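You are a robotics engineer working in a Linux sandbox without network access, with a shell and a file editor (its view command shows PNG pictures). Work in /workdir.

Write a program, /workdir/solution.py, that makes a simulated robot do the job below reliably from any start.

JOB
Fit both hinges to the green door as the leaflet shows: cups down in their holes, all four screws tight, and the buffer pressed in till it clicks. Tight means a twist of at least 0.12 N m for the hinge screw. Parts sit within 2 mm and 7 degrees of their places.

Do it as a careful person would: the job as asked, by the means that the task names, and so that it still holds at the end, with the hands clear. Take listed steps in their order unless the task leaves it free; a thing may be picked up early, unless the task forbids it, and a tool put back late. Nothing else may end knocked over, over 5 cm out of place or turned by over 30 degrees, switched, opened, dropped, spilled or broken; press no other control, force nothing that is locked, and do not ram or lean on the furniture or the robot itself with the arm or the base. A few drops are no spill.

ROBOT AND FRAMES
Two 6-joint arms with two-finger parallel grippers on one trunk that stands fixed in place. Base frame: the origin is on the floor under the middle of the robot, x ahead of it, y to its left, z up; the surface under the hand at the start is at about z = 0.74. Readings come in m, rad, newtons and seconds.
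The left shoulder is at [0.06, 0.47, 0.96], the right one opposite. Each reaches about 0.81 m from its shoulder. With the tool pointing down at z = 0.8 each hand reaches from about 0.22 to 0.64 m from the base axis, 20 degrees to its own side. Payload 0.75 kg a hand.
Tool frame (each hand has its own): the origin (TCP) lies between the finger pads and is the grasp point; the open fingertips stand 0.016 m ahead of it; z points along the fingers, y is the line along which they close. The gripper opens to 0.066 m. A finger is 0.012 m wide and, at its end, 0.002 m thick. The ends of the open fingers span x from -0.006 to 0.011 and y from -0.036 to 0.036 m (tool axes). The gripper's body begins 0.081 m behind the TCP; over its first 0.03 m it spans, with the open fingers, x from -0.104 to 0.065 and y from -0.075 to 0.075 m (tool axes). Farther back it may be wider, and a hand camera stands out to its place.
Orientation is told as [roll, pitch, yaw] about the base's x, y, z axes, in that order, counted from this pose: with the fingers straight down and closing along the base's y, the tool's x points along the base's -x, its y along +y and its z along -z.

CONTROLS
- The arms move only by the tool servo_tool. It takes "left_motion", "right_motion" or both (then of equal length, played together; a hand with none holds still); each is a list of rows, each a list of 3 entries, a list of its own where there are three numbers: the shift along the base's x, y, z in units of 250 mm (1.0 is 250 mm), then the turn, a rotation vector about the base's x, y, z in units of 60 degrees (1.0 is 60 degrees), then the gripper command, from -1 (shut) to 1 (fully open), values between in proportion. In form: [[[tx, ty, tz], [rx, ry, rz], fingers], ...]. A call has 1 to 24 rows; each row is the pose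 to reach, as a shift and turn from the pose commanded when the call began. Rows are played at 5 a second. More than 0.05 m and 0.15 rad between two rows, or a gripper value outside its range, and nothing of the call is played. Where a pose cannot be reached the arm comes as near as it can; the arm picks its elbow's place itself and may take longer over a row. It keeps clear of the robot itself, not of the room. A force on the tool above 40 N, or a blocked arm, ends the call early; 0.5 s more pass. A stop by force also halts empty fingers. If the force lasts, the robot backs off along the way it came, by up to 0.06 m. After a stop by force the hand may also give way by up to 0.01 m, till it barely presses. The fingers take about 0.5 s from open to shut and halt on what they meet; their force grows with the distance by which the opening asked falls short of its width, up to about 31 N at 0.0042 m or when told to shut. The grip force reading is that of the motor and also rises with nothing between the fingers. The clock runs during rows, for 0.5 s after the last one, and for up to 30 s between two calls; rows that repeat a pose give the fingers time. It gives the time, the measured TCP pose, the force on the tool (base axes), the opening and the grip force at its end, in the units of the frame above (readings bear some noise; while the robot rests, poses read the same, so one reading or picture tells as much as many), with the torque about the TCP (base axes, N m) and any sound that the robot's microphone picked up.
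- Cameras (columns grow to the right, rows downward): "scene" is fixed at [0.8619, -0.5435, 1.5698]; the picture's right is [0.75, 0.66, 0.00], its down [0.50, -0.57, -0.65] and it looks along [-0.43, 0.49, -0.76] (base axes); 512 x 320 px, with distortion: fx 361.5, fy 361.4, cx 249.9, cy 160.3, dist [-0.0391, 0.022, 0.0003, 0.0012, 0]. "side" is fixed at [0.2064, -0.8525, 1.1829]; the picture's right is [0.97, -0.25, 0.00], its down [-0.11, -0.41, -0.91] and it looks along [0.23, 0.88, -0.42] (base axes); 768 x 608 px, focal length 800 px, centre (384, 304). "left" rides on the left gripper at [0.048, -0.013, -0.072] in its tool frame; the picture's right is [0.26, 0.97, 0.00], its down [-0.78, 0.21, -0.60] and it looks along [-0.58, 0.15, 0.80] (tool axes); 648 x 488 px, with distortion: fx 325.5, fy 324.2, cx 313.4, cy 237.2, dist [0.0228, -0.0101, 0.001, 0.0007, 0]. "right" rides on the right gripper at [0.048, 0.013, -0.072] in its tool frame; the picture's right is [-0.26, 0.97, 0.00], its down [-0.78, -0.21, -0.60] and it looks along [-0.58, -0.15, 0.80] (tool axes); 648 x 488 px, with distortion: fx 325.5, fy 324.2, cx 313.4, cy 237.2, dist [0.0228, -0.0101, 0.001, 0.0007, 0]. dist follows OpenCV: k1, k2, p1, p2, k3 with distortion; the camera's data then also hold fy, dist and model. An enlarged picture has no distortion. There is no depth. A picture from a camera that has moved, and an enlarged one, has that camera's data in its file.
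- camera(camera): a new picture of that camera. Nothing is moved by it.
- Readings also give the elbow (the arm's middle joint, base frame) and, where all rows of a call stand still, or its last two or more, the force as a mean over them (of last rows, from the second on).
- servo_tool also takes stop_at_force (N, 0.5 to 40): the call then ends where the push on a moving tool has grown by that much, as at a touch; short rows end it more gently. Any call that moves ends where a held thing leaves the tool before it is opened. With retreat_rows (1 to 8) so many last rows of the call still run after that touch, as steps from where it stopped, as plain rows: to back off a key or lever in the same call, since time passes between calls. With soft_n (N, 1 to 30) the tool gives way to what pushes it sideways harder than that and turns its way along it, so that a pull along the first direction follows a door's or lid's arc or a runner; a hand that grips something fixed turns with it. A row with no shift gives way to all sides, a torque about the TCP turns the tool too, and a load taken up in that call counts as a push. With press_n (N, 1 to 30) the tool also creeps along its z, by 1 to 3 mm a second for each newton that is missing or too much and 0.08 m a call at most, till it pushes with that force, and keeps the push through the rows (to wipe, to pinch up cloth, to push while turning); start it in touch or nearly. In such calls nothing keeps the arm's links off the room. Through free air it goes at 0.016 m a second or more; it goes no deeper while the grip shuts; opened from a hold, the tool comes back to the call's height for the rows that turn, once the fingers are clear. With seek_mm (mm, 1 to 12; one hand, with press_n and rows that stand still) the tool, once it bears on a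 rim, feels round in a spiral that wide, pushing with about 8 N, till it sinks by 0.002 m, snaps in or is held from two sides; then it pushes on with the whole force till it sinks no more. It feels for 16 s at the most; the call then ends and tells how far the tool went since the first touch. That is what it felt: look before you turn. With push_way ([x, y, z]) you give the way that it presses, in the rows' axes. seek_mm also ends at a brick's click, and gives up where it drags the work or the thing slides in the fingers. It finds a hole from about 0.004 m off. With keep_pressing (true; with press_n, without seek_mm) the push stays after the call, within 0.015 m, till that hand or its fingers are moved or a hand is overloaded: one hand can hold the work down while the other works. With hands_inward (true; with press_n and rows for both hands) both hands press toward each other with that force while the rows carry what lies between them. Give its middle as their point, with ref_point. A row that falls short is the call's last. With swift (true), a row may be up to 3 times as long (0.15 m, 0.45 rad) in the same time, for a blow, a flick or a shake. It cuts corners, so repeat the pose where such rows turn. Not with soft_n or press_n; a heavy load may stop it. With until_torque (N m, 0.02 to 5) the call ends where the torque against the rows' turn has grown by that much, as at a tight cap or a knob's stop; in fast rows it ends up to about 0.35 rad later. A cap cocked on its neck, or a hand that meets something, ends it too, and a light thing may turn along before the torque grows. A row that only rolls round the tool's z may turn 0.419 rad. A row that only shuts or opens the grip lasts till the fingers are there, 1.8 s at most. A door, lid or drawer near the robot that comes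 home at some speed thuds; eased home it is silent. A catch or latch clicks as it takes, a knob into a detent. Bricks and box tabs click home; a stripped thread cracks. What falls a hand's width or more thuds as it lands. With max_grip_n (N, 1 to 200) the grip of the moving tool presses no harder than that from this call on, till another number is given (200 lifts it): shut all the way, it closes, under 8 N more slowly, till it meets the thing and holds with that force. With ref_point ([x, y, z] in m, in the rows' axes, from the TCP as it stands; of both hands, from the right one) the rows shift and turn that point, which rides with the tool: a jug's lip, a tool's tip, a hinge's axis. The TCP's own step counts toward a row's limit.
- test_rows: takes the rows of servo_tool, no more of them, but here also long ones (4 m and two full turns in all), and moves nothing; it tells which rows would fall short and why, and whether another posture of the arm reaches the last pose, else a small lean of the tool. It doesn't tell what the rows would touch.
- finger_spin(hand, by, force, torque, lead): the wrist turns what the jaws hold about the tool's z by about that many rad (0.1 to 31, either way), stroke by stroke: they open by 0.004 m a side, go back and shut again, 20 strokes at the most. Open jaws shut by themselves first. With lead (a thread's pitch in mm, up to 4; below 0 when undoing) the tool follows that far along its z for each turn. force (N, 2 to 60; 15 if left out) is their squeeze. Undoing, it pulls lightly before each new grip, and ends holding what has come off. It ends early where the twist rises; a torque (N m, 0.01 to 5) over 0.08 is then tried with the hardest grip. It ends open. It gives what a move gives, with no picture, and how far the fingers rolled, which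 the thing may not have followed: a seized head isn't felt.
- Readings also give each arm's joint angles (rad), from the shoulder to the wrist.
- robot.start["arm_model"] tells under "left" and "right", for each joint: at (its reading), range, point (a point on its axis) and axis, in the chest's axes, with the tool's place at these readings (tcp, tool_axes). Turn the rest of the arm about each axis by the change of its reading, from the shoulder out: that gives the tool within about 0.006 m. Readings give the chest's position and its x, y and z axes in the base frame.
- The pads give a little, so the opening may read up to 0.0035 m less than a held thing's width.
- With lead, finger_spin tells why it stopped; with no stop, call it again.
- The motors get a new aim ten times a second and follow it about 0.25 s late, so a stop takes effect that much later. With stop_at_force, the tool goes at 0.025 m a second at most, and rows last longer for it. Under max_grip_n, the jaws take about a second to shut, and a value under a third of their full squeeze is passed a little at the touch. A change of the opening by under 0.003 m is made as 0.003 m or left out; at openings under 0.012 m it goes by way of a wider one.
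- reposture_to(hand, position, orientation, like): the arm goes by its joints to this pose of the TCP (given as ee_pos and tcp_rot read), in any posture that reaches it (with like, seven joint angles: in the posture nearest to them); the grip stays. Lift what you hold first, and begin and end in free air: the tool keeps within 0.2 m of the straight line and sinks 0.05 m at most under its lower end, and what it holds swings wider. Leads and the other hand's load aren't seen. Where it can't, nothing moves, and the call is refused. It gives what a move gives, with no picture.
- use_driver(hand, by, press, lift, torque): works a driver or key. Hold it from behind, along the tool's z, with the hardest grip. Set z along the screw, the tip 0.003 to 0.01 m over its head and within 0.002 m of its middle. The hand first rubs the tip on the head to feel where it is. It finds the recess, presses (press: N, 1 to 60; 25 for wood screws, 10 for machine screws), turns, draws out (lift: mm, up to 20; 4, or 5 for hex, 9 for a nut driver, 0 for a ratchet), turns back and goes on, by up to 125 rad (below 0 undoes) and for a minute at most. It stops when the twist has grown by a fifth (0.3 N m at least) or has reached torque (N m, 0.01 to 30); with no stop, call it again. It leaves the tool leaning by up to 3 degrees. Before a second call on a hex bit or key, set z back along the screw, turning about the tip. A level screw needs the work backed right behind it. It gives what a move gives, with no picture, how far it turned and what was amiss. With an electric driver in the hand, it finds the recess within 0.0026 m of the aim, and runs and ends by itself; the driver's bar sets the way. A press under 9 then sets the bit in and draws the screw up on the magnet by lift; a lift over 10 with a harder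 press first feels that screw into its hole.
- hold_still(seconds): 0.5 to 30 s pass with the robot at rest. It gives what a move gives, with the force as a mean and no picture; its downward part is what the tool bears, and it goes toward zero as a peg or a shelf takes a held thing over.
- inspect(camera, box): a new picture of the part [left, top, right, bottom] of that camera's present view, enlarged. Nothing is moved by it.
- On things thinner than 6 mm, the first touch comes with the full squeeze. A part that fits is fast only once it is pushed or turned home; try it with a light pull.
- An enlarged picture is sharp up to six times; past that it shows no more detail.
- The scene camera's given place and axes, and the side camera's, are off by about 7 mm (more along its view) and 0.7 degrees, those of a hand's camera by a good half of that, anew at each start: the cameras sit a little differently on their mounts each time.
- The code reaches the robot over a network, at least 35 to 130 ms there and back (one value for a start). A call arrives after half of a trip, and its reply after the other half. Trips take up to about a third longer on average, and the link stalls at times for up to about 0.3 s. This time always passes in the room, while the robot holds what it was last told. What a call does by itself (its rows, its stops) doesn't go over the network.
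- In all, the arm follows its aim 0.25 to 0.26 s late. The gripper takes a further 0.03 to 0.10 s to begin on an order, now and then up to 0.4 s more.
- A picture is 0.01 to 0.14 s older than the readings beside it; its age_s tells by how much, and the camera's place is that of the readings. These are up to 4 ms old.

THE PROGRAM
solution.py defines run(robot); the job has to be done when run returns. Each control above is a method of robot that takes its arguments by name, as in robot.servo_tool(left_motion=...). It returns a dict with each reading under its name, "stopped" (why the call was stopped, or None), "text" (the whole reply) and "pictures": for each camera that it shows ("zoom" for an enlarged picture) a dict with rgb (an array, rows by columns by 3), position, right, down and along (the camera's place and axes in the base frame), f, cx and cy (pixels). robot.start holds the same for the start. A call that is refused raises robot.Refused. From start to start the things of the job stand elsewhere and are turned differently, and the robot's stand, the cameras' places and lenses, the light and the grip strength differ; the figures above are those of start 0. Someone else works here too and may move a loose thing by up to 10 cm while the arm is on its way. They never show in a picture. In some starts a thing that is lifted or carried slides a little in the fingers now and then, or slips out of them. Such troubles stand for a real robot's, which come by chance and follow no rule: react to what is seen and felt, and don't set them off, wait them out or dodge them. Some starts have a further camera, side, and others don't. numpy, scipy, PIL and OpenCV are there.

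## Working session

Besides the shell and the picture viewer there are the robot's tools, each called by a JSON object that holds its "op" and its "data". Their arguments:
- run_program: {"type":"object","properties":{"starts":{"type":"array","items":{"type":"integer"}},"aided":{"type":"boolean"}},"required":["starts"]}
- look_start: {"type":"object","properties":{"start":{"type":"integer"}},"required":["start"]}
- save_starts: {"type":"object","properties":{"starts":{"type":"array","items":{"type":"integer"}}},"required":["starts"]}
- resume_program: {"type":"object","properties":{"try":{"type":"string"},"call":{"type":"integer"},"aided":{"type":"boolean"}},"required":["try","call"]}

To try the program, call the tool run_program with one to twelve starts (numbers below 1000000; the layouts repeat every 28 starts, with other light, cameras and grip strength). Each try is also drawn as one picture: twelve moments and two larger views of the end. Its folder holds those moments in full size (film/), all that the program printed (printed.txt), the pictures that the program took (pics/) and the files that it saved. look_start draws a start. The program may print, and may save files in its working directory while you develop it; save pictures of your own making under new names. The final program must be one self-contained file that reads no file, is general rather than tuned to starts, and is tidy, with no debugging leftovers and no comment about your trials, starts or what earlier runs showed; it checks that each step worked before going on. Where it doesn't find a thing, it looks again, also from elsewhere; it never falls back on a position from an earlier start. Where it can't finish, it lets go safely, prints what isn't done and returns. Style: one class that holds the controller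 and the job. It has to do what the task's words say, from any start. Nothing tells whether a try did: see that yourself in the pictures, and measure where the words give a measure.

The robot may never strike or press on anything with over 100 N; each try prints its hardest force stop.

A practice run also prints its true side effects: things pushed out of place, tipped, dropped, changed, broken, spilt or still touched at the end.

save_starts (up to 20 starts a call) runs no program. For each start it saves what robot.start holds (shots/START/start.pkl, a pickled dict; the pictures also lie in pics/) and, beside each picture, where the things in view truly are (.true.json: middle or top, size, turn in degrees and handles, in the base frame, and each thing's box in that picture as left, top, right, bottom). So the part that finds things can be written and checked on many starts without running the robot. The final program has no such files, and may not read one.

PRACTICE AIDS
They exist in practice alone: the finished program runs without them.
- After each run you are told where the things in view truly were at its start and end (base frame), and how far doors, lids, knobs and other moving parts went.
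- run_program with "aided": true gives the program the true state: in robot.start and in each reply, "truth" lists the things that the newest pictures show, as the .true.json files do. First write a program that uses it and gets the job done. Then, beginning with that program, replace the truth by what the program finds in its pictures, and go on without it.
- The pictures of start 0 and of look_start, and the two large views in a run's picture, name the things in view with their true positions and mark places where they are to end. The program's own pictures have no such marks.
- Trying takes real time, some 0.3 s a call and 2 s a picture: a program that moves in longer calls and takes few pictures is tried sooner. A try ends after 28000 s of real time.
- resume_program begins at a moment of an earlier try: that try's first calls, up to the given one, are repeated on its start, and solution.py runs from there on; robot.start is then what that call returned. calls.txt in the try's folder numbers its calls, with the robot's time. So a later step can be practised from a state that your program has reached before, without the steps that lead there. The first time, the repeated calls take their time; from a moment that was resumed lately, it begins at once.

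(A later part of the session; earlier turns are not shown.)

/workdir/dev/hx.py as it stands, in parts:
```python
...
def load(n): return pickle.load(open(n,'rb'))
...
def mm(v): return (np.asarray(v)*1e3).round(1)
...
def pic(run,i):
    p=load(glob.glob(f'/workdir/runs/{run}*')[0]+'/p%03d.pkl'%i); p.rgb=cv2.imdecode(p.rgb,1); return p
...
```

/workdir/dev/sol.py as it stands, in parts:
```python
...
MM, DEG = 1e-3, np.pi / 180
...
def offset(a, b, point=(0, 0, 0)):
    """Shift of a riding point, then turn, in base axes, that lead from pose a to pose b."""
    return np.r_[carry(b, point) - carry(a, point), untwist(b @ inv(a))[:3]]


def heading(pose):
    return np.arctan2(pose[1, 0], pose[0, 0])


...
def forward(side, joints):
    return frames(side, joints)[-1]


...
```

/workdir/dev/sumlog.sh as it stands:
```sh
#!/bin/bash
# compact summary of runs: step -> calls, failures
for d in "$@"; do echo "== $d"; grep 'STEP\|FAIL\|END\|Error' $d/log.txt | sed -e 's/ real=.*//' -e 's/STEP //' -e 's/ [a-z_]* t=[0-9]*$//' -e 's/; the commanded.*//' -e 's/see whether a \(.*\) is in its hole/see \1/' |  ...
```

View /workdir/tmp/a.png

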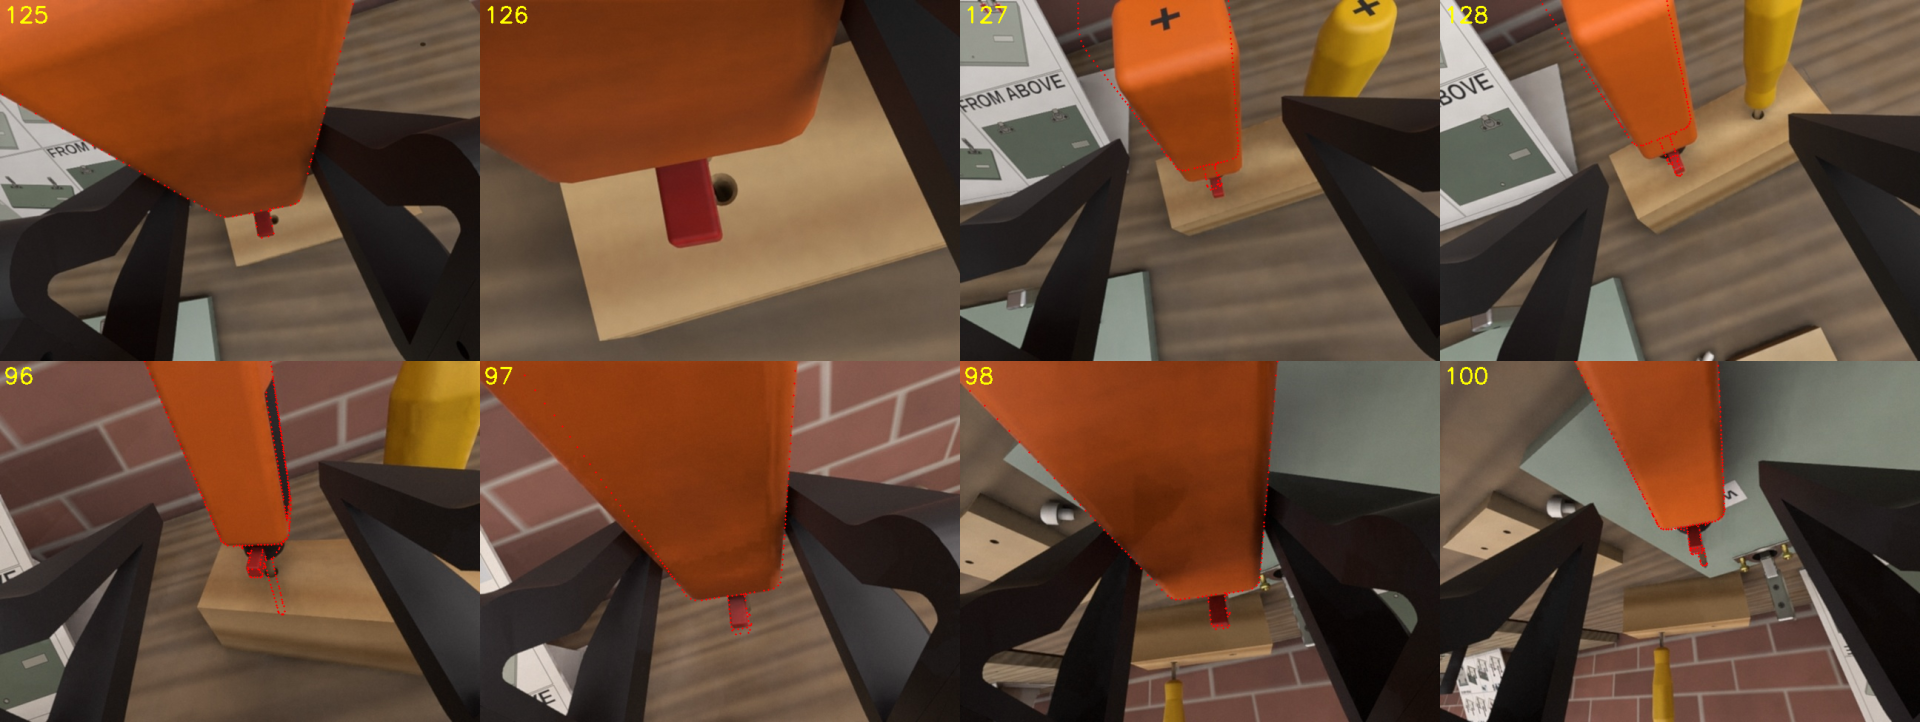

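```bash
cd /workdir && sed -n '590,597p' runs/054_start47/calls.txt | cut -c1-400; python - <<'E'
import sys; sys.path.insert(0,'/workdir/dev')
from hx import *
for i in (126,127):
    p=pic('054_start47',i); print([t for t in p.truth if 'driver' in t['name'] or 'block' in t['name']]); print([(n,T[:3,3]) for n,T in getattr(p,'over',[])])
for i in (96,97):
    p=pic('054_start51',i); print([t for t in p.truth if 'driver' in t['name'] or 'block' in t['name']]); print([(n,T[:3,3]) for n,T in getattr(p,'over',[])])
for f in sorted(glob.glob('/workdir/runs/054_start51/stop*.pkl')):
    s=load(f); print(f[-12:], 'q0',s.q0,'q1',s.q1,'goal',s.path[-1], len(s.path)); print('  ',mm(forward(s.side,s.q0)[:3,3]),mm(forward(s.side,s.q1)[:3,3]),mm(forward(s.side,s.path[-1])[:3,3])); print('  ',[l for l in s.text.split('\n') if 'right' in l and ('force' in l or 'stop' in l)])
E
```

```text
590 1295.5 s servo_tool
591 1297.7 s servo_tool
592 1299.3 s servo_tool
593 1300.5 s servo_tool
594 1302.1 s servo_tool
595 1303.7 s servo_tool
596 1303.8 s inspect
597 1305.4 s servo_tool
[{'name': 'electric cross screwdriver', 'centre': [0.744, -0.284, 1.002], 'size': [0.042, 0.042, 0.134], 'yaw': -92.0, 'tilt': 1, 'foot_top_z': [0.935, 1.07]}, {'name': 'electric cross screwdriver shaft', 'centre': [0.746, -0.284, 0.898], 'moves': 'turns', 'axis': [-0.02, -0.01, 1.0], 'pivot': [0.747, -0.283, 0.849], 'now': -14835.0, 'shut_open': [0.0, 360.0]}, {'name': 'cross screwdriver', 'centre': [0.751, -0.368, 0.841], 'size': [0.032, 0.028, 0.19], 'yaw': -85.0, 'tilt': 1, 'foot_top_z': [0.746, 0.936]}, {'name': 'tool block', 'centre': [0.748, -0.327, 0.775], 'size': [0.19, 0.07, 0.07], 'yaw': -85.0, 'tilt': 0, 'foot_top_z': [0.74, 0.81]}, {'name': 'screw block', 'centre': [0.495, -0.3, 0.749], 'size': [0.09,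 0.14, 0.018], 'yaw': -90.0, 'tilt': 0, 'foot_top_z': [0.74, 0.758]}, {'name': 'hinge block', 'centre': [0.509, 0.297, 0.749], 'size': [0.11, 0.2, 0.018], 'yaw': -91.0, 'tilt': 0, 'foot_top_z': [0.74, 0.758]}]
[]
[{'name': 'electric cross screwdriver', 'centre': [0.742, -0.287, 0.899], 'size': [0.042, 0.042, 0.134], 'yaw': -92.0, 'tilt': 1, 'foot_top_z': [0.832, 0.966]}, {'name': 'cross screwdriver', 'centre': [0.751, -0.368, 0.841], 'size': [0.032, 0.028, 0.19], 'yaw': -85.0, 'tilt': 1, 'foot_top_z': [0.746, 0.936]}, {'name': 'electric cross screwdriver shaft', 'centre': [0.743, -0.285, 0.795], 'moves': 'turns', 'axis': [-0.01, -0.01, 1.0], 'pivot': [0.743, -0.284, 0.746], 'now': -14835.0, 'shut_open': [0.0, 360.0]}, {'name': 'tool block', 'centre': [0.747, -0.327, 0.775], 'size': [0.19, 0.07, 0.07], 'yaw': -85.0, 'tilt': 0, 'foot_top_z': [0.74, 0.81]}, {'name': 'screw block', 'centre': [0.495, -0.3, 0.749], 'size': [0.09, 0.14, 0.018], 'yaw': -90.0, 'tilt': 0, 'foot_top_z': [0.74, 0.758]}, {'name': 'hinge block', 'centre': [0.509, 0.297, 0.749], 'size': [0.11, 0.2, 0.018], 'yaw': -91.0, 'tilt': 0, 'foot_top_z': [0.74, 0.758]}]
[('driver', array([ 0.74, -0.28,  0.76]))]
[{'name': 'electric cross screwdriver', 'centre': [0.767, -0.23, 0.899], 'size': [0.042, 0.042, 0.134], 'yaw': -114.0, 'tilt': 0, 'foot_top_z': [0.832, 0.966]}, {'name': 'cross screwdriver', 'centre': [0.734, -0.307, 0.841], 'size': [0.032, 0.028, 0.19], 'yaw': -114.0, 'tilt': 1, 'foot_top_z': [0.746, 0.936]}, {'name': 'electric cross screwdriver shaft', 'centre': [0.768, -0.23, 0.795], 'moves': 'turns', 'axis': [-0.01, 0.0, 1.0], 'pivot': [0.768, -0.23, 0.746], 'now': -0.0, 'shut_open': [0.0, 360.0]}, {'name': 'tool block', 'centre': [0.751, -0.269, 0.775], 'size': [0.19, 0.07, 0.07], 'yaw': -114.0, 'tilt':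 0, 'foot_top_z': [0.74, 0.81]}, {'name': 'screw block', 'centre': [0.445, -0.25, 0.749], 'size': [0.09, 0.14, 0.018], 'yaw': -90.0, 'tilt': 0, 'foot_top_z': [0.74, 0.758]}, {'name': 'hinge block', 'centre': [0.515, 0.36, 0.749], 'size': [0.11, 0.2, 0.018], 'yaw': -90.0, 'tilt': 0, 'foot_top_z': [0.74, 0.758]}]
[('driver', array([ 0.77, -0.23,  0.74]))]
[{'name': 'electric cross screwdriver', 'centre': [0.763, -0.222, 1.007], 'size': [0.042, 0.042, 0.134], 'yaw': -102.0, 'tilt': 19, 'foot_top_z': [0.936, 1.079]}, {'name': 'electric cross screwdriver shaft', 'centre': [0.796, -0.222, 0.909], 'moves': 'turns', 'axis': [-0.32, 0.0, 0.95], 'pivot': [0.812, -0.223, 0.862], 'now': -0.3, 'shut_open': [0.0, 360.0]}, {'name': 'cross screwdriver', 'centre': [0.653, -0.232, 0.841], 'size': [0.032, 0.028, 0.19], 'yaw': -120.0, 'tilt': 2, 'foot_top_z': [0.745, 0.937]}, {'name': 'tool block', 'centre': [0.675, -0.193, 0.775], 'size': [0.19, 0.07, 0.07], 'yaw': -121.0, 'tilt': 0, 'foot_top_z': [0.74, 0.81]}, {'name': 'screw block', 'centre': [0.445, -0.25, 0.749], 'size': [0.09, 0.14, 0.018], 'yaw': -90.0, 'tilt': 0, 'foot_top_z': [0.74, 0.758]}, {'name': 'hinge block', 'centre': [0.515, 0.36, 0.749], 'size': [0.11, 0.2, 0.018], 'yaw': -90.0, 'tilt': 0, 'foot_top_z': [0.74, 0.758]}]
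[('driver', array([ 0.8 , -0.22,  0.86]))]
/stop358.pkl q0 [ 0.5   1.16  0.82  1.2  -0.75  2.11] q1 [ 0.5   1.12  0.83  1.34 -0.71  1.94] goal [ 0.5   1.    0.84  1.36 -0.7   1.9 ] 6
   [ 760.  -233.7  891. ] [ 757.2 -232.   897.2] [ 760.  -233.7  981. ]
   ['right_wrist_force: [1.1, 0.9, -0.4]', 'right_grip_force: 31.5', 'stopped in row 7 (right hand): the arm was blocked; the commanded pose is now the measured one']
/stop359.pkl q0 [ 0.5   1.12  0.83  1.34 -0.71  1.94] q1 [ 0.5   1.11  0.81  1.47 -0.69  1.8 ] goal [ 0.5   0.97  0.82  1.54 -0.69  1.68] 6
   [ 757.2 -232.   897.2] [ 757.2 -231.7  897.8] [ 757.2 -232.   987.2]
   ['right_wrist_force: [1.6, 0.5, -1.2]', 'right_grip_force: 31.0', 'stopped in row 7 (right hand): the arm was blocked; the commanded pose is now the measured one']
/stop360.pkl q0 [ 0.5   1.11  0.81  1.47 -0.69  1.8 ] q1 [ 0.64  1.    1.03  1.37 -0.79  1.95] goal [ 0.84  0.68  1.37  1.27 -0.89  2.12] 14
   [ 757.2 -231.7  897.8] [ 698.7 -169.3  903.7] [ 592.7  -95.5 1003.4]
   ['right_wrist_force: [-4.1, -0.8, 0.8]', 'right_grip_force: 30.0', 'stopped in row 10 (right hand): the arm was blocked; the commanded pose is now the measured one']
/stop361.pkl q0 [ 0.64  1.    1.03  1.37 -0.79  1.95] q1 [ 0.62  0.99  0.98  1.52 -0.76  1.79] goal [ 0.64  0.85  0.99  1.55 -0.77  1.69] 6
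   [ 698.7 -169.3  903.7] [ 704.3 -176.7  902.8] [ 698.7 -169.3  993.7]
   ['right_wrist_force: [0.8, 0.1, -1.8]', 'right_grip_force: 29.8', 'stopped in row 7 (right hand): the arm was blocked; the commanded pose is now the measured one']
/stop362.pkl q0 [ 0.62  0.99  0.98  1.52 -0.76  1.79] q1 [ 0.71  0.93  1.15  1.38 -0.83  1.95] goal [ 0.84  0.68  1.37  1.27 -0.89  2.12] 11
   [ 704.3 -176.7  902.8] [ 662.3 -145.1  905.3] [ 592.7  -95.5 1003.4]
   ['right_wrist_force: [-5.7, -1.3, -0.7]', 'right_grip_force: 28.8', 'stopped in row 8 (right hand): the arm was blocked; the commanded pose is now the measured one']
/stop363.pkl q0 [ 0.71  0.93  1.15  1.38 -0.83  1.95] q1 [ 0.69  0.92  1.11  1.49 -0.81  1.81] goal [ 0.71  0.78  1.11  1.55 -0.81  1.7 ] 6
   [ 662.3 -145.1  905.3] [ 668.2 -152.5  906.6] [ 662.3 -145.1  995.3]
   ['right_wrist_force: [0.5, 0.4, -0.4]', 'right_grip_force: 27.8', 'stopped in row 7 (right hand): the arm was blocked; the commanded pose is now the measured one']
/stop364.pkl q0 [ 0.69  0.92  1.11  1.49 -0.81  1.81] q1 [ 0.7   0.92  1.09  1.51 -0.8   1.82] goal [ 0.84  0.68  1.37  1.27 -0.89  2.12] 19
   [ 668.2 -152.5  906.6] [ 670.5 -146.6  915.7] [ 592.7  -95.5 1003.4]
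   ['right_wrist_force: [1.9, 1.4, -1.2]', 'right_grip_force: 28.4', 'stopped in row 8 (right hand): the arm was blocked; the commanded pose is now the measured one']
/stop365.pkl q0 [ 0.7   0.92  1.09  1.51 -0.8   1.82] q1 [ 0.69  0.91  1.02  1.69 -0.81  1.59] goal [ 0.7   0.79  1.02  1.7  -0.81  1.55] 7
   [ 670.5 -146.6  915.7] [ 672.2 -147.8  926.7] [ 670.5 -146.6 1005.7]
   ['right_wrist_force: [0.4, 0.8, -0.8]', 'right_grip_force: 28.0', 'stopped in row 9 (right hand): the arm was blocked; the commanded pose is now the measured one']
/stop370.pkl q0 [ 0.51  0.99  0.79  1.43 -0.72  1.84] q1 [ 0.45  0.97  0.83  1.57 -0.76  1.92] goal [ 0.5   1.    0.67  1.89 -0.74  1.35] 16
   [ 757.3 -226.5 1001.3] [ 763.4 -285.3  978.3] [ 758.1 -234.4  983.3]
   ['right_wrist_force: [-4.2, -1.3, -2.1]', 'right_grip_force: 27.7', 'stopped in row 6 (right hand): the arm was blocked (hand on something outside); the commanded pose is now the measured one']
```

```bash
cd /workdir && cat src/a_geometry.py
```

```text
"""Fit two concealed hinges, their four screws and a buffer to the green door.

The hand cameras find everything by matching shapes, and the door serves as the target on
which both arms are calibrated.  Whatever one grip cannot bring to its place is laid down on
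the door and taken again, by either arm.  Screws are stood in their pilot holes with the
fingers and run in with the electric driver, which starts when it is pushed.

Poses are 4 x 4 matrices in the base frame, lengths are in metres, shapes are drawn in mm.
"""
from collections import Counter
from contextlib import suppress
from types import SimpleNamespace as Record

import cv2
import numpy as np
from numpy.linalg import inv, norm
from scipy.ndimage import distance_transform_edt, minimum_filter1d
from scipy.optimize import least_squares
from scipy.spatial import ConvexHull
from scipy.spatial.transform import Rotation

MM, DEG = 1e-3, np.pi / 180
UP, LEVEL = np.array([0.0, 0.0, 1.0]), np.array([1.0, 1.0, 0.0])
TABLE = 0.74


# ---------------------------------------------------------------------------------- geometry

def shift(*offset):
    pose = np.eye(4)
    pose[:3, 3] = np.hstack(offset)
    return pose


def turn(*vector):
    pose = np.eye(4)
    pose[:3, :3] = cv2.Rodrigues(np.hstack(vector).astype(float))[0]
    return pose


def rx(angle):
    return turn(angle, 0, 0)


def ry(angle):
    return turn(0, angle, 0)


def rz(angle):
    return turn(0, 0, angle)


def twist(x):
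    """Pose from a rotation vector and a shift."""
    return shift(x[3:]) @ turn(x[:3])


def untwist(pose):
    return np.r_[Rotation.from_matrix(pose[:3, :3]).as_rotvec(), pose[:3, 3]]


def carry(pose, points):
    return np.asarray(points, float) @ pose[:3, :3].T + pose[:3, 3]


def offset(a, b, point=(0, 0, 0)):
    """Shift of a riding point, then turn, in base axes, that lead from pose a to pose b."""
    return np.r_[carry(b, point) - carry(a, point), untwist(b @ inv(a))[:3]]


def heading(pose):
    return np.arctan2(pose[1, 0], pose[0, 0])


def angle_between(a, b):
    """Angle between the z axes of two poses."""
    return np.arccos(min(a[:3, 2] @ b[:3, 2], 1))


def circle(count):
    return np.arange(count) * 2 * np.pi / count


def box_distance(points, pose, half):
    d = abs((points - pose[:3, 3]) @ pose[:3, :3]) - half
    return norm(np.maximum(d, 0), axis=-1) + np.minimum(d.max(-1), 0)


# -------------------------------------------------------------------------------------- arms

SIDES = {"left": 1, "right": -1}
SHOULDER = np.array([0.06, 0.47, 0.96])
ELBOW, FOREARM, HAND = np.array([0.05955, 0.0, 0.3]), 0.3, 0.1997
ELBOW_SET = np.arctan2(ELBOW[0], ELBOW[2])
LOWEST = np.array([-3.054, -1.815, 0.035, -3.054, -1.8326, -3.054])
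HIGHEST = np.array([3.054, 1.2217, 3.1067, 3.054, 2.199, 3.054])
JOINT_AXES = (2, 1, 1, 2, 1, 2)
MASSES = ((0.8, (0.02, 0, 0.2)), (0.32, (0, 0, 0.1)), (0.41, (0, 0, 0.05)),
          (0.12, (0, 0, 0.05)), (0.6, (-0.015, 0, -0.095)))
GIVE = np.array([3, 3.05, 2.8, 5, 5, 5]) * 1e-3          # rad per N m at each joint
PARKED = np.array([0.1, -0.9, 2.3, 0.0, 1.3, 0.0])
DOWN = ry(np.pi)                                         # the tool with its fingers down
CAMERA = {"left": twist([-0.5439, -0.4187, 1.2643, 0.04828, -0.01277, -0.07266]),
          "right": twist([-0.4485, -0.5827, 1.7593, 0.04824, 0.01277, -0.07203])}
OPEN, PAD = 0.066, 0.0035                                # widest opening; pads' middle in x
BODY = [(shift(-0.03, 0, 0.805), np.array([0.22, 0.66, 0.035]))] + [
    (shift(0.06, y, 0.9), np.array([0.08, 0.08, 0.1])) for y in (-0.47, 0.47)]


def senses(side):
    return np.array([-side, 1, 1, -side, 1, -side])


def frames(side, joints):
    """Poses of the six links for any stack of joint angles; the last one is the tool."""
    angles = np.asarray(joints) * senses(side)
    origins = (SHOULDER * [1, side, 1], 0 * UP, ELBOW, 0.2 * UP, 0.1 * UP, HAND * UP)
    pose, poses = np.eye(4), []
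    for j, (axis, origin) in enumerate(zip(JOINT_AXES, origins)):
        link = np.tile(shift(origin), angles.shape[:-1] + (1, 1))
        a, b = (axis + 1) % 3, (axis + 2) % 3
        link[..., a, a] = link[..., b, b] = np.cos(angles[..., j])
        link[..., b, a] = np.sin(angles[..., j])
        link[..., a, b] = -link[..., b, a]
        pose = pose @ link
        poses.append(pose)
    return poses


def forward(side, joints):
    return frames(side, joints)[-1]


def jacobian(side, joints, point=(0, 0, 0), link=5):
    poses = np.array(frames(side, joints))
    axes = poses[range(6), :3, JOINT_AXES] * senses(side)[:, None]
    axes[link + 1:] = 0
    return np.hstack([np.cross(axes, carry(poses[link], point) - poses[:, :3, 3]), axes]).T


def gravity(side, joints, load):
    """Torque of the arm's own weight and its load about each joint."""
    masses = [*enumerate(MASSES, 1), (5, (load, (0, 0, 0)))]
    return sum(-9.81 * m * jacobian(side, joints, at, link)[2] for link, (m, at) in masses)


def nearest(side, tool, joints):
    """Joint angles for a tool pose close to the given ones."""
    for _ in range(6):
        jac = jacobian(side, joints)
        error = offset(forward(side, joints), tool)
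        joints = joints + np.linalg.solve(jac.T @ jac + 1e-6 * np.eye(6), jac.T @ error)
    return joints


def inverse(side, tools):
    """Both wrist postures for a stack of tool poses, and how awkward each one is."""
    x, y, z = np.moveaxis(tools[..., :3, 3] - HAND * tools[..., :3, 2] - SHOULDER * [1, side, 1], -1, 0)
    upper, waist = norm(ELBOW), np.arctan2(y, x)
    bend = np.arccos(np.clip((x * x + y * y + z * z - upper ** 2 - FOREARM ** 2) / (2 * upper * FOREARM), -1, 1))
    lift = np.arctan2(np.hypot(x, y), z) - np.arctan2(FOREARM * np.sin(bend), upper + FOREARM * np.cos(bend))
    c, s, cp, sp = np.cos(waist), np.sin(waist), np.cos(lift + bend), np.sin(lift + bend)
    forearm = np.stack([c * cp, s * cp, -sp, -s, c, 0 * c, c * sp, s * sp, cp], -1).reshape(x.shape + (3, 3))
    m = forearm @ tools[..., :3, :3]
    joints = np.array([np.stack([waist, lift - ELBOW_SET, bend + ELBOW_SET,
                                 np.arctan2(k * m[..., 1, 2], k * m[..., 0, 2]),
                                 k * np.arccos(np.clip(m[..., 2, 2], -1, 1)),
                                 np.arctan2(k * m[..., 2, 1], -k * m[..., 2, 0])], -1)
                       for k in (1, -1)]) * senses(side)
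    room = (np.minimum(joints - LOWEST, HIGHEST - joints) + [0, 0.1, 1, 0, 0, 0]).min(-1)
    strain = (shortfall(bend, 1.0, 0.4) * 2 + shortfall(np.pi - bend, 0.9, 0.5)
              + shortfall(room, 0.4, 0.14) + shortfall(abs(joints[..., 4]), 0.5, 0.22))
    return joints, strain


def shortfall(value, easy, least):
    """Cost that is zero above easy, one at least and infinite below it."""
    return np.where(value < least, np.inf, (np.maximum(easy - value, 0) / (easy - least)) ** 2)


def hand_balls(opening):
    """Spheres (x, y, z, radius) in the tool frame that cover the fingers, gripper and camera."""
    balls = [[tip + (root - tip) * f, s * (opening / 2 + 0.001 + 0.016 * f), 0.015 - 0.069 * f, 0.0002 + 0.0145 * f]
             for s in (1, -1) for tip, root in ((-0.001, -0.02), (0.008, 0.021))
             for f in (0, 0.07, 0.15, 0.25, 0.38, 0.52, 0.68, 0.85, 1)]
    balls += [[x, s * (opening / 2 + 0.017), -0.069, 0.019] for x in (-0.01, 0.01) for s in (1, -1)]
    balls += [[x, y, -0.09, 0.023] for x in (-0.007, 0.007) for y in np.linspace(-0.064, 0.064, 8)]
    balls += [[0.052, y, -0.086, 0.021] for y in (-0.013, 0.013)]
    balls += [[x, y, z, 0.024] for x, z in ((-0.098, -0.117), (-0.076, -0.128), (-0.052, -0.128))
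              for y in (-0.01, 0.01)]
    return np.array(balls + [[-0.008, 0, -0.118, 0.035], [0, 0, -0.155, 0.037], [0, 0, -0.195, 0.039]])


def spread(poses, balls):
    return balls[:, :3] @ np.swapaxes(poses[..., :3, :3], -1, -2) + poses[..., None, :3, 3]


def clearance(side, joints, balls, boxes):
    """Least distance of hand and forearm from the table and the boxes, for each posture."""
    poses = frames(side, joints)
    forearm = np.array([[0, 0, z, 0.036] for z in np.arange(0.04, 0.29, 0.04)])
    points = np.concatenate([spread(poses[5], balls), spread(poses[2], forearm)], -2)
    radii = np.r_[balls[:, 3], forearm[:, 3]]
    distance = points[..., 2] - TABLE
    for pose, half in BODY + boxes:
        close = ((points - pose[:3, 3]) ** 2).sum(-1) < (norm(half) + 0.08) ** 2
        distance[close] = np.minimum(distance[close], box_distance(points[close], pose, half))
    return (distance - radii).min(-1)


def between(a, b, step):
    """Postures on the way from a to b; while the wrist is nearly straight, only its pitch moves."""
    pitch = np.linspace(a[4], b[4], 100)
    progress = np.r_[0, np.cumsum(np.clip(abs(pitch[1:]) - 0.11, 1e-4, 0.15))]
    path = a + np.outer(progress / progress[-1], b - a)
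    path[:, 4] = pitch
    length = np.r_[0, np.cumsum(abs(np.diff(path, axis=0)).max(1) + 1e-9)]
    marks = np.linspace(0, length[-1], int(length[-1] / step) + 2)[1:]
    return np.array([np.interp(marks, length, angles) for angles in path.T]).T


def paced(side, corners, balls, room):
    """Postures, one a row, along a path: slow where there is little room, and resting at its corners."""
    rows = []
    for a, b in zip(corners, corners[1:]):
        path = np.vstack([a, between(a, b, 0.01)])
        sweeps = norm(np.diff(spread(forward(side, path), balls), axis=0), axis=2).max(1)
        allowed = np.clip(0.6 * minimum_filter1d(room(path[1:]), 15), 0.015, 0.07)
        times = np.cumsum(np.maximum(sweeps / allowed, abs(np.diff(path, axis=0)).max(1) / 0.09))
        rows += [*path[1 + np.searchsorted(times, np.arange(1, times[-1]))], b, b]
    return rows[:-1]


def route(start, goal, room, rng, margin=0.03):
    """Corners of a free path in joint space, found with two random trees, or None."""
    ends = np.array([start, goal])
    tight = room(ends) - 0.002

    def free(a, b):
        joints = between(a, b, 0.02)
        needed = (tight + 0.09 * abs(joints[:, None] - ends).max(2)).min(1)
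        return (room(joints) > np.minimum(needed, margin)).all()

    def branch(tree, i):
        return [] if i < 0 else branch(tree, tree[i][1]) + [tree[i][0]]

    if free(start, goal):
        return [start, goal]
    trees = [[(start, -1)], [(goal, -1)]]
    for count in range(1200):
        scatter = rng.normal(0, 0.15 + count / 1000, 6) * [0.5, 1, 1, 1, 1, 1] - [0, 0.15, 0.1, 0, 0, 0]
        new = np.clip(start + (goal - start) * rng.random() + scatter, LOWEST + 0.15, HIGHEST - 0.15)
        new[2] = np.clip(new[2], 0.6, 2.75)
        for second, tree in enumerate(trees[::1 - 2 * (count % 2)]):
            i = np.argmin(norm([node - new for node, _ in tree], axis=1))
            step = new - tree[i][0]
            new = new if second else tree[i][0] + step * min(1, 0.6 / abs(step).max())
            new[4] = np.copysign(max(abs(new[4]), 0.3), new[4])
            if not free(tree[i][0], new):
                break
            tree.append((new, i))
        else:
            path = branch(trees[0], len(trees[0]) - 1) + branch(trees[1], len(trees[1]) - 1)[-2::-1]
            corners = [0]
            while corners[-1] < len(path) - 1:
                i = corners[-1]
                corners.append(next(j for j in range(len(path) - 1, i, -1) if j == i + 1 or free(path[i], path[j])))
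            return [path[i] for i in corners]
    return None
```

```bash
cd /workdir && python - <<'E'
import sys; sys.path.insert(0,'/workdir/dev')
from hx import *
p=pic('054_start51',96); T=p.over[0][1]; print(T, heading(T)/DEG)
s=load('/workdir/runs/054_start51/stop358.pkl'); T0=forward(s.side,s.q0); print(T0.round(3)); print(np.arctan2(T0[1,2],T0[0,2])/DEG); print(offset(T0,forward(s.side,s.q1)).round(4))
print(s.path.round(3)); print(s.text)
E
grep -h "driver\b.*block\|spot" runs/054_start51/log.txt | head; grep -n "shut w 4" runs/05*/log.txt | awk '{print $1, $NF}' | sed 's/runs\///; s/\/log.txt:[0-9]*:[0-9]*//' | tr '\n' ' '
```

```text
[[ 0.92  0.39 -0.01  0.77]
 [-0.39  0.92  0.   -0.23]
 [ 0.01  0.01  1.    0.74]
 [ 0.    0.    0.    1.  ]] -22.926965612397296
[[ 0.07 -0.19  0.98  0.76]
 [-0.01 -0.98 -0.19 -0.23]
 [ 1.    0.   -0.07  0.89]
 [ 0.    0.    0.    1.  ]]
-10.938380176140363
[-0.    0.    0.01 -0.04  0.08  0.  ]
[[ 0.5   1.13  0.83  1.22 -0.74  2.08]
 [ 0.5   1.1   0.84  1.25 -0.73  2.05]
 [ 0.5   1.07  0.85  1.27 -0.72  2.02]
 [ 0.5   1.04  0.85  1.3  -0.72  1.98]
 [ 0.5   1.02  0.84  1.33 -0.71  1.94]
 [ 0.5   1.    0.84  1.36 -0.7   1.9 ]]
t: 795.1
left_ee_pos: [0.238, 0.4473, 1.0593]
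left_tcp_rot: [-0.024, -0.423, -0.142]
left_wrist_force: [-0.1, -0.8, -1.0]
left_ft_torque: [-0.01, 0.01, -0.02]
left_width: 0.066
left_grip_force: 0.1
left_joint angles: [0.065, -0.901, 0.0, 2.309, 0.058, 1.314, -0.086]
left_elbow: [-0.138, 0.483, 1.193]
right_ee_pos: [0.7571, -0.2332, 0.8982]
right_tcp_rot: [0.044, 1.424, 2.979]
right_wrist_force: [1.1, 0.9, -0.4]
right_ft_torque: [0.07, 0.17, 0.04]
right_width: 0.0429
right_grip_force: 31.5
right_joint angles: [0.503, 1.119, 0.0, 0.829, 1.354, -0.719, 1.972]
right_elbow: [0.3192, -0.3281, 1.038]
right joints allow a turn about the tool's z of: [1.047, -4.887]
chest position: [-0.0, 0.0001, 0.9601]
chest axes: [[1.0, 0.0, 0.0], [0.0, 1.0, 0.0], [0.0, 0.0, 1.0]]
stops so far: 1
stopped in row 7 (right hand): the arm was blocked; the commanded pose is now the measured one
 32 spot no truth
 49 spot no truth
 53 driver 0.71 block 0.91 driver d=[-2.3 -4.9 -2.3] axis 1.2 yaw 2.8 (tilt 0) block turn -3.3 pic 16
050_start33 43.1 050_start33 43.0 050_start33 43.0 050_start33 43.1 050_start33 41.6 050_start33 41.6 050_start33 41.6 050_start33 41.6 050_start35 41.6 050_start35 41.6 050_start35 41.6 051_start39 41.5 051_start39 41.5 051_start39 41.5 051_start39 41.5 051_start42 41.7 051_start42 41.7 051_start42 41.7 054_start47 41.8 054_start47 41.8 054_start47 41.8 054_start47 41.8 054_start47 41.8 054_start49 41.6 054_start49 41.6 054_start49 41.6 054_start50 43.7 054_start50 43.4 054_start50 43.2 054_start50 43.2 054_start50 41.6 054_start51 44.1 054_start51 43.8 054_start51 43.8 054_start51 43.5 
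```

```bash
cd /workdir && cat src/b_shapes.py
```

```text
# ------------------------------------------------------------------------------------ shapes

def lathe(*profile, at=(0, 0), sides=24):
    """Corners of a body turned about z from (radius, height) pairs."""
    return MM * np.array([[at[0] + r * np.cos(a), at[1] + r * np.sin(a), z]
                          for r, z in profile for a in circle(sides)])


def cuboid(xs, ys, zs, rounding=0.0):
    corners = np.array([[x, y, z] for x in xs for y in ys for z in zs], float)
    bulge = np.vstack([np.eye(3), (1 - np.eye(3)) * 0.707]) - 1
    points = corners[:, None] + np.sign(corners - corners.mean(0))[:, None] * rounding * bulge
    return MM * np.unique(points.reshape(-1, 3), axis=0)


def pinches(frames, leans, width, opening, depth, flips=(1, -1), cost=0.0, fine=True, slant=0.0):
    """Grips across each frame's y, the fingers leaning from its -z toward its x.

    With flip 1 the camera rides on the side of the frame's z, with -1 on the other.  Only fine
    grips serve to put a thing in its final place; the camera has to see that place past the thing.
    """
    point = np.array([PAD, 0, depth * MM])
    return [Record(tool=frame @ ry(-lean * DEG) @ DOWN @ rz(np.pi * (flip * (lean or 1) > 0)) @ shift(-point),
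                   point=point, span=width * MM, opening=opening * MM, cost=cost + slant * (lean - leans[0]) ** 2,
                   fine=fine and (flip > 0 or abs(lean) < 50 or norm(frame[:3, 3]) < 0.02))
            for frame in frames for lean in leans for flip in flips]


def any_way(middle, rest, width, opening, depth):
    """Rough grips from all sides on a small thing that lies on its side; slanted ones cost more."""
    return [grip for angle in circle(16) for grip in
            pinches([shift(0, 0, middle * MM) @ inv(rest) @ rz(angle)], (0, 20, 40, 55), width, opening, depth,
                    cost=0.8 + 1.2 * np.sin(2 * angle) ** 2 + 0.5 * np.sin(angle) ** 2, fine=False)]


def touches():
    """Tool poses that rest the lowest edge of the shut fingertips on the origin."""
    result = []
    for lean in both_ways(8, 16, 24, 32, 40) + [0, 48]:
        point = np.array([PAD + 0.005 * np.sign(lean), 0, 0.016])
        result += [Record(tool=rz(azimuth) @ DOWN @ ry(-lean * DEG) @ shift(-point), point=point, cost=abs(lean) / 60)
                   for azimuth in circle(16)]
    return result


def shape(name, look, parts, marks=(), spacing=1.5 * MM, middle=None, flat=False, **more):
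    """A rigid thing made of convex parts, with outlines (marks) drawn on its faces.

    Its edges are kept as points with their direction and the normals of the two faces there.
    """
    rows, planes = [], []

    def add(a, b, first, second, outward, sharp):
        count = max(1, round(norm(b - a) / spacing))
        along = (b - a) / norm(b - a)
        outward = outward - along * (outward @ along)
        rows.extend(np.r_[a + (b - a) * (i + 0.5) / count, along, first, second, outward / norm(outward), sharp]
                    for i in range(count))

    for part in parts:
        hull = ConvexHull(part)
        planes.append(np.unique(hull.equations.round(6), axis=0))
        for i, (corners, neighbours) in enumerate(zip(hull.simplices, hull.neighbors)):
            for k, j in enumerate(neighbours):
                first, second = hull.equations[[i, j], :3]
                a, b = part[np.delete(corners, k)]
                if j > i and first @ second < 0.9999:
                    add(a, b, first, second, a - part.mean(0), look != "brass" and first @ second < 0.5)
    for outline, normal in marks:
        for a, b in zip(outline, np.roll(outline, -1, 0)):
            add(a, b, normal, normal, outline.mean(0) - a, True)
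    rows, corners = np.array(rows), np.vstack(parts)
    far = ((rows[:, :3] - rows[:, :3].mean(0)) ** 2).sum(1)
    hull = [rows[0, :3]]
    for _ in range(40):
        hull.append(rows[norm(rows[:, None, :3] - hull, axis=2).min(1).argmax(), :3])
    return Record(name=name, look=look, flat=flat, spacing=spacing, parts=parts, marks=list(marks), planes=planes, corners=corners, hull=np.array(hull),
                  points=rows[:, :3], along=rows[:, 3:6], first=rows[:, 6:9], second=rows[:, 9:12],
                  outward=rows[:, 12:15], sharp=rows[:, 15] > 0, weights=0.5 + 0.5 * far / far.mean(),
                  middle=np.array(middle) * MM if middle else (corners.min(0) + corners.max(0)) / 2,
                  size=norm(np.ptp(corners, axis=0)),
                  boxes=[(shift((p.min(0) + p.max(0)) / 2), np.ptp(p, axis=0) / 2) for p in parts], **more)


def resting(kind, attitude, x, y, level):
    """Pose of a thing turned as given, its middle over x, y and its lowest point on a level."""
    middle = carry(attitude, kind.middle)
    return shift(x - middle[0], y - middle[1], level - carry(attitude, kind.corners)[:, 2].min()) @ attitude


def attitudes(*angles):
    """Attitudes from a tilt and a roll about the thing's own z, in degrees."""
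    return [ry(lean * DEG) @ rz(roll * DEG) for lean, roll in angles]


def both_ways(*leans):
    return [sense * lean for lean in leans for sense in (1, -1)]


BOARD = 0.018                                             # thickness of the door and the flat blocks
CUPS = [shift(0.107, y, 0) for y in (-0.1148, 0.1148)]    # in the door's frame: x to its hinge edge
EYES = [np.array([-0.0095, y, 0]) for y in (-0.024, 0.024)]   # screw holes in the hinge's frame
CUP_DEPTH, CUP_RADIUS = 0.0115, 0.0177
PILOTS = [cup @ shift(eye) for cup in CUPS for eye in EYES]
BUFFER_HOLE = shift(-0.105, 0, 0)
PUSHES = [cup[:3, 3] - 0.008 * UP for cup in CUPS] + [      # where a fingertip can push the door through its middle
    np.array([x, y, -0.011]) for x, y in ((-0.146, 0), (0, -0.2145), (0, 0.2145))]
RECESS = np.array([0, 0, 0.015])                          # where the bit's tip bears in a screw
TIGHT, HOME = -0.0115, -0.0095                            # depth of the tips of a tight screw and the pressed buffer
BUFFER_TOP = np.array([0, 0, 0.02])

DOOR = shape(
    "door", "green", [cuboid((-130, 130), (-198.5, 198.5), (-18, 0))],
    [(lathe((17.7, 0), sides=48) + cup[:3, 3], UP) for cup in CUPS]
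    + [(lathe((2.6, 0), sides=12) + carry(cup, eye), UP) for cup in CUPS for eye in EYES]
    + [(lathe((4, 0), sides=16) + BUFFER_HOLE[:3, 3], UP)], spacing=2.5 * MM, flat=True, wells=[cup[:3, 3] for cup in CUPS])

HINGE = shape(
    "hinge", "any",
    [cuboid((11, 25.7), (-8.5, 8.5), (16.1, 74), 2.2),
     carry(shift(0.006, 0, 0) @ ry(20 * DEG), cuboid((-3.5, 3.5), (-6.8, 6.8), (0, 24))),
     lathe((15.6, -11.5), (17.1, -10), (17.1, 0), sides=32), lathe((20.2, 0), (20.2, 1.5), sides=32),
     cuboid((-18.1, -0.8), (17, 32.8), (0, 1.5)), cuboid((-18.1, -0.8), (-32.8, -17), (0, 1.5)),
     cuboid((-18.1, -13.8), (-17, 17), (0, 1.5))],
    [(lathe((3.5, 1.5), sides=16) + eye, UP) for eye in EYES] + [(lathe((14.3, 1.5), sides=32), UP)]
    + [(carry(shift(0.011, 0, z) @ ry(90 * DEG), lathe((3.4, 0), sides=16)), np.array([-1.0, 0, 0])) for z in (0.0378, 0.058)],
    rests=attitudes((0, 0), (90, 0), (90, 47), (90, -47), (114, 180)), places={0: 1.5, 1: 0},
    leanings=attitudes(*((13, roll) for roll in range(0, 360, 60)), (60, 0), (75, 0), (70, 47), (70, -47), (109, 90), (109, -90)),
    spins=both_ways(0, 12), round=False, mass=0.08, lift=0.035, back=0.05, wobble=0.07, reach=1.3, least=0.38,
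    grips=pinches([shift(0.0184, 0, 0.058)], range(-85, 86, 10), 17, 44, 7)
    + pinches([shift(0.0184, 0, 0.058)], [*range(-145, -34, 10), *range(35, 106, 10)], 17, 44, 12, cost=0.3)
    + pinches([shift(0.0184, 0, 0.062) @ rz(90 * DEG)], range(-85, 86, 10), 17, 44, 7, cost=0.4)
    + pinches([shift(0.0184, 0, 0.058) @ rz(roll * DEG) for roll in (43, -43)], range(35, 116, 10), 19, 44, 11, fine=False)
    + pinches([shift(0, 0, -0.005) @ rx(90 * DEG) @ ry(90 * DEG)], range(80, 281, 20), 13, 32, 23, cost=1.2, fine=False)
    + pinches([shift(0, 0, -0.007) @ rz(roll * DEG) for roll in (0, 43, -43)], both_ways(115, 135, 155), 34, 52, 10, cost=1.5, fine=False)
    + pinches([shift(0.0184, 0, 0.036) @ rz(roll * DEG) for roll in (0, 43, -43)], (55, 75, 90), 19, 36, 11, cost=0.7, fine=False))

SCREW = shape(
    "screw", "brass", [lathe((5.5, 13), (5.5, 15.8), (4.3, 17)), lathe((2.2, 0), (2.9, 0.9), (2.9, 13))],
    spacing=0.7 * MM, rests=[ry(76.7 * DEG), ry(np.pi)], places={0: 0}, spins=range(0, 360, 15), round=True, mass=0,
    leanings=[np.eye(4)], mouth=0.0007, sink=0.0013, wobble=0.2, reach=0.6, least=0.45, lift=0.025, back=0.035,
    grips=pinches([shift(0, 0, 0.0145)], range(32, 53, 5), 10, 24, 13, (-1,), slant=0.011)
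    + pinches([shift(0, 0, 0.0145) @ rx(skew * DEG) for skew in both_ways(14)], range(32, 53, 5), 10, 24, 13, (-1,), 0.8, slant=0.011)
    + any_way(9, ry(76.7 * DEG), 12.5, 27, 13.5) + pinches([shift(0, 0, 0.005)], (125, 140), 4.5, 24, 13, fine=False))

BUFFER = shape(
    "buffer", "white", [lathe((8, 9.5), (8, 16.5), (5.8, 20)), lathe((3, 0), (4, 2), (4, 9.5))],
    spacing=0.9 * MM, rests=[ry(90 * DEG), ry(np.pi)], places={0: 0}, spins=range(0, 360, 15), round=True, mass=0,
    leanings=[np.eye(4)], mouth=-0.0018, sink=0.004, wobble=0.2, reach=0.6, least=0.45, lift=0.025, back=0.035,
    grips=pinches([shift(0, 0, 0.014)], range(35, 71, 5), 14, 28, 12, (-1,), slant=0.002)
    + any_way(11, ry(90 * DEG), 15, 30, 12) + pinches([shift(0, 0, 0.014)], (125, 140), 14, 28, 12, fine=False))

DRIVER = shape(
    "driver", "any",
    [cuboid((-21, 21), (-21, 21), (112.3, 220.4), 5.5), lathe((7.5, 86), (15, 100), (15, 112.3)),
     cuboid((-31.3, 21), (-3.7, 3.7), (98, 106)), lathe((0.8, 0), (3.1, 6), (3.1, 86), sides=12)],
    [(MM * np.array([[-13.5, y, 125.4], [13.5, y, 125.4], [13.5, y, 190.5], [-13.5, y, 190.5]]),
      np.array([0, y / 21, 0])) for y in (-21, 21)],
    spacing=2 * MM, middle=(0, 0, 150), rests=[ry(90 * DEG), rx(90 * DEG), rx(-90 * DEG)], places={0: 0}, spins=both_ways(0, 12, 24), round=False, mass=0.37,
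    leanings=[], wobble=0.09, reach=2, least=0.42, lift=0.03, back=0.05,
    grips=[grip for spin, cost in ((0, 0), (90, 0.5)) for flip in (1, -1) for lean in (55, 65, 75, 85, 95, 110, 125) for grip in
           pinches([shift(0, 0, 0.15) @ rz(spin * DEG)], both_ways(lean), 42, 66, 6, (flip,), cost + max(85 - lean, 0) / 25)])

HANDLE = lathe(*((17, z) for z in range(114, 220, 20)), sides=8)          # points within the driver's handle
BIT = shape("bit", "any", DRIVER.parts, spacing=0.8 * MM, flat=True)      # for close views of the driver's front
FLANGE = shape("flange", "any", HINGE.parts, HINGE.marks, 0.8 * MM, flat=True)
EDGE = shape("edge", "green", DOOR.parts, spacing=MM, flat=True)
RIM = Record(planes=[ConvexHull(carry(shift(-0.005, 0, 0), lathe((36, -2), (36, 4)))).equations])
BLOCK_ALONE = shape("block", "any", [cuboid((-35, 35), (-137, 53), (-6, 64))], [(lathe((5, 64)), UP)], spacing=2 * MM)
TOOL_BLOCK = shape("tool block", "tan", BLOCK_ALONE.parts + [lathe((16, 64), (16, 190), at=(0, -84), sides=8)], spacing=1)
HINGE_BLOCK = shape("hinge block", "tan", [cuboid((-100, 100), (-55, 55), (0, 18))], spacing=4 * MM, flat=True, wells=[(-0.05, 0, 0), (0.05, 0, 0)])
SCREW_BLOCK = shape("screw block", "tan", [cuboid((-70, 70), (-45, 45), (0, 18))], spacing=4 * MM, flat=True, wells=[])
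LEAFLET = shape("leaflet", "white", [carry(ry(-61 * DEG), cuboid((0, 305), (-204, 204), (-4, 0))),
                                     cuboid((0, 170), (-204, 204), (0, 3))], spacing=6 * MM)
LEAFLET.boxes[0] = ry(-61 * DEG) @ shift(0.152, 0, -0.03), np.array([0.155, 0.205, 0.032])
TRIES, STEPS = 7, 90                                      # failures allowed in each step of the job; steps in all
DRAW = 0.09                                               # lift that frees the driver from its block and the hinges
REGRIP = 2.5                                              # cost of laying a thing down and taking it again
SURVEY = ((0.5, 0.0, -45, 15, 0), (0.62, 0.15, -30, 20, 1.5), (0.68, 0.38, -10, 20, -1.5), (0.45, 0.5, 20, 5, 0),
          (0.42, 0.22, -45, 5, 2.3))                      # for the left arm: x, y, azimuth, tilt, wrist roll
CLOSER = ((0.08, 0.1, 50, 0), (0.05, 0, 45, 2.4), (-0.06, 0.08, 30, -2.4))     # on the door: x, y, tilt, wrist roll
SPOTS = [(x, y) for x in (-0.09, -0.04, 0.02) for y in (-0.16, -0.11, -0.06, 0, 0.05, 0.11, 0.16)
         if norm([x + 0.105, y]) > 0.04 and (x < -0.05 or y > -0.08)]     # on the door, clear of holes and label


def search(*radii):
    """Sideways offsets at which to feel for a hole: its middle a few times, then rings round it."""
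    return [0 * UP] * 4 + [carry(rz(angle), [far, 0, 0]) for i, far in enumerate(radii) for angle in circle(6 + 4 * i)]


def overreach(door):
    """By how much a cup, or the wrist of a hand that puts a hinge into it, lies beyond the nearer arm's easy reach."""
    return max(norm(abs(carry(door @ cup, point)[:2]) - SHOULDER[:2]) - reach
               for cup in CUPS for point, reach in ((0 * UP, 0.685), ([-0.18, 0, 0], 0.551)))


def unseen(height):
    """Stands in for all that has not been seen yet, up to a height over the table."""
    return new(shape("unseen", "any", [cuboid((350, 1300), (-900, 900), (0, height / MM))], spacing=1), shift(0, 0, TABLE))


def new(kind, pose):
    """A thing; seat is its place in the door's frame once it is fitted."""
    return Record(kind=kind, pose=pose, seat=None, pushed=False, fast=False, lost=False, misses=0, tried=[], score=0)


def shaded(kind):
    """A kind as it is to be seen from the side, where the buffer is no brighter than its background."""
    return Record(**{**vars(kind), "look": "any"}) if kind is BUFFER else kind


def canonical(kind, pose):
    """A round thing's pose, rolled so that its x points down as far as it can."""
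    return pose @ rz(np.arctan2(-pose[2, 1], -pose[2, 0])) if kind.round else pose


def at_rest(kind, pose):
    """The pose turned exactly to the usual way of resting that it is close to, or None."""
    pose = canonical(kind, pose)
    middle = carry(pose, kind.middle)
    for rest in kind.rests:
        tilt = np.cross(pose[:3, :3] @ rest[2, :3], UP)
        if norm(tilt) < kind.wobble and pose[2, :3] @ rest[2, :3] > 0:
            return shift(middle) @ turn(tilt) @ shift(-middle) @ pose
    return None


def rolled(pose, degrees=range(0, 360, 15)):
    return np.array([pose @ rz(angle * DEG) for angle in degrees])


def stances(thing):
    """Poses in which a thing may be gripped: one that stands turns into the closing fingers."""
    pose = canonical(thing.kind, thing.pose)
    spins = np.array(thing.kind.spins if abs(pose[2, 2]) > 0.95 else [0])
    return rolled(pose, spins), (not thing.kind.round) * abs(spins) / 15


def runs(kind, tools, lift):
    """For each tool pose at a thing: that pose, the pose drawn back, and the pose lifted."""
    return np.stack([shift(0, 0, 0.004) @ tools, shift(0, 0, 0.004) @ tools @ shift(0, 0, -kind.back),
                     shift(0, 0, lift) @ tools], -3)
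```

```bash
cd /workdir && for r in runs/05[0-3]_*; do dev/sumlog.sh $r | tr '|' '\n' | grep '==\|FAIL\|END' | cut -c1-130 | tr '\n' '|' | sed 's/  */ /g; s/FAIL //g'; echo; done
```

```text
== runs/050_start28|116 the hinge left the fingers|353 the screw left the fingers|365 no grip brings the screw to its place|368 no grip brings the screw to its place|371 no grip brings the screw to its place|END ['set screw 2', 'tighten screw 1', 'tighten screw 2', 'tighten screw 3', 'tighten screw 4', 'set the buffer', 'press the buffe|
== runs/050_start33|294 the screw left the fingers|305 no grip brings the screw to its place|308 no grip brings the screw to its place|432 the screw has not gone down|542 the screw is not seen under the bit|END [] 712 calls real 1471 1444.8|
== runs/050_start34|232 the screw left the fingers|244 no grip brings the screw to its place|247 no grip brings the screw to its place|250 no grip brings the screw to its place|END ['set screw 3', 'set screw 4', 'set screw 1', 'set screw 2', 'tighten screw 1', 'tighten screw 2', 'tighten screw 3', 'tighten|
== runs/050_start35|END [] 574 calls real 1148 1140.5|
== runs/051_start38|172 the cup does not find its hole |242 the cup does not find its hole |394 no grip brings the screw to its place |489 no grip brings the screw to its place |492 no grip brings the screw to its place |495 no grip brings the screw to its place |498 no grip brings the screw to its place |END ['set screw 1', 'set screw 2', 'tighten screw 1', 'tighten screw 2', 'tighten screw 3', 'tighten screw 4', 'set the buffer', '|
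== runs/051_start39|455 the screw does not find its hole |561 the screw has not gone down |END [] 731 calls real 1543 1424.1|
== runs/051_start41|248 the screw left the fingers |285 the screw left the fingers |329 no grip brings the screw to its place |399 the screw does not find its hole |END ['set screw 3', 'set screw 4', 'set screw 1', 'set screw 2', 'tighten screw 1', 'tighten screw 2', 'tighten screw 3', 'tighten|
== runs/051_start42|END [] 556 calls real 1187 1190.2|
== runs/052_start12|END|
== runs/052_start31|169 the screw does not find its hole |253 there is no room to lay the screw down |254 there is no room to lay the screw down |255 there is no room to lay the screw down |256 there is no room to lay the screw down |257 there is no room to lay the screw down |258 there is no room to lay the screw down |259 there is no room to lay the screw down |END|
== runs/052_start4|END|
== runs/052_start9|113 the hinge left the fingers |284 the screw does not find its hole |376 the screw does not find its hole |END|
== runs/053_start43|439 the screw left the fingers |592 the buffer does not find its hole |682 the buffer does not find its hole |772 the buffer does not find its hole |END ['set the buffer'] 776 calls real 1711 1530.6|
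== runs/053_start44|345 no grip brings the buffer to its place |383 a place cannot be seen from anywhere |424 a buffer is not found again |END ['set the buffer'] 426 calls real 895 930.7|
== runs/053_start45| 73 no grip brings the hinge to its place | 78 no grip brings the hinge to its place |168 the hinge left the fingers |356 the screw left the fingers |433 there is no room to lay the screw down |434 there is no room to lay the screw down |435 there is no room to lay the screw down |436 there is no room to lay the screw down |END ['set screw 2', 'set the buffer'] 438 calls real 1023 1053.7|
== runs/053_start46|322 the screw left the fingers |333 no grip brings the screw to its place |336 no grip brings the screw to its place |END ['set screw 4', 'set screw 2', 'set the buffer'] 339 calls real 723 777.8|
```

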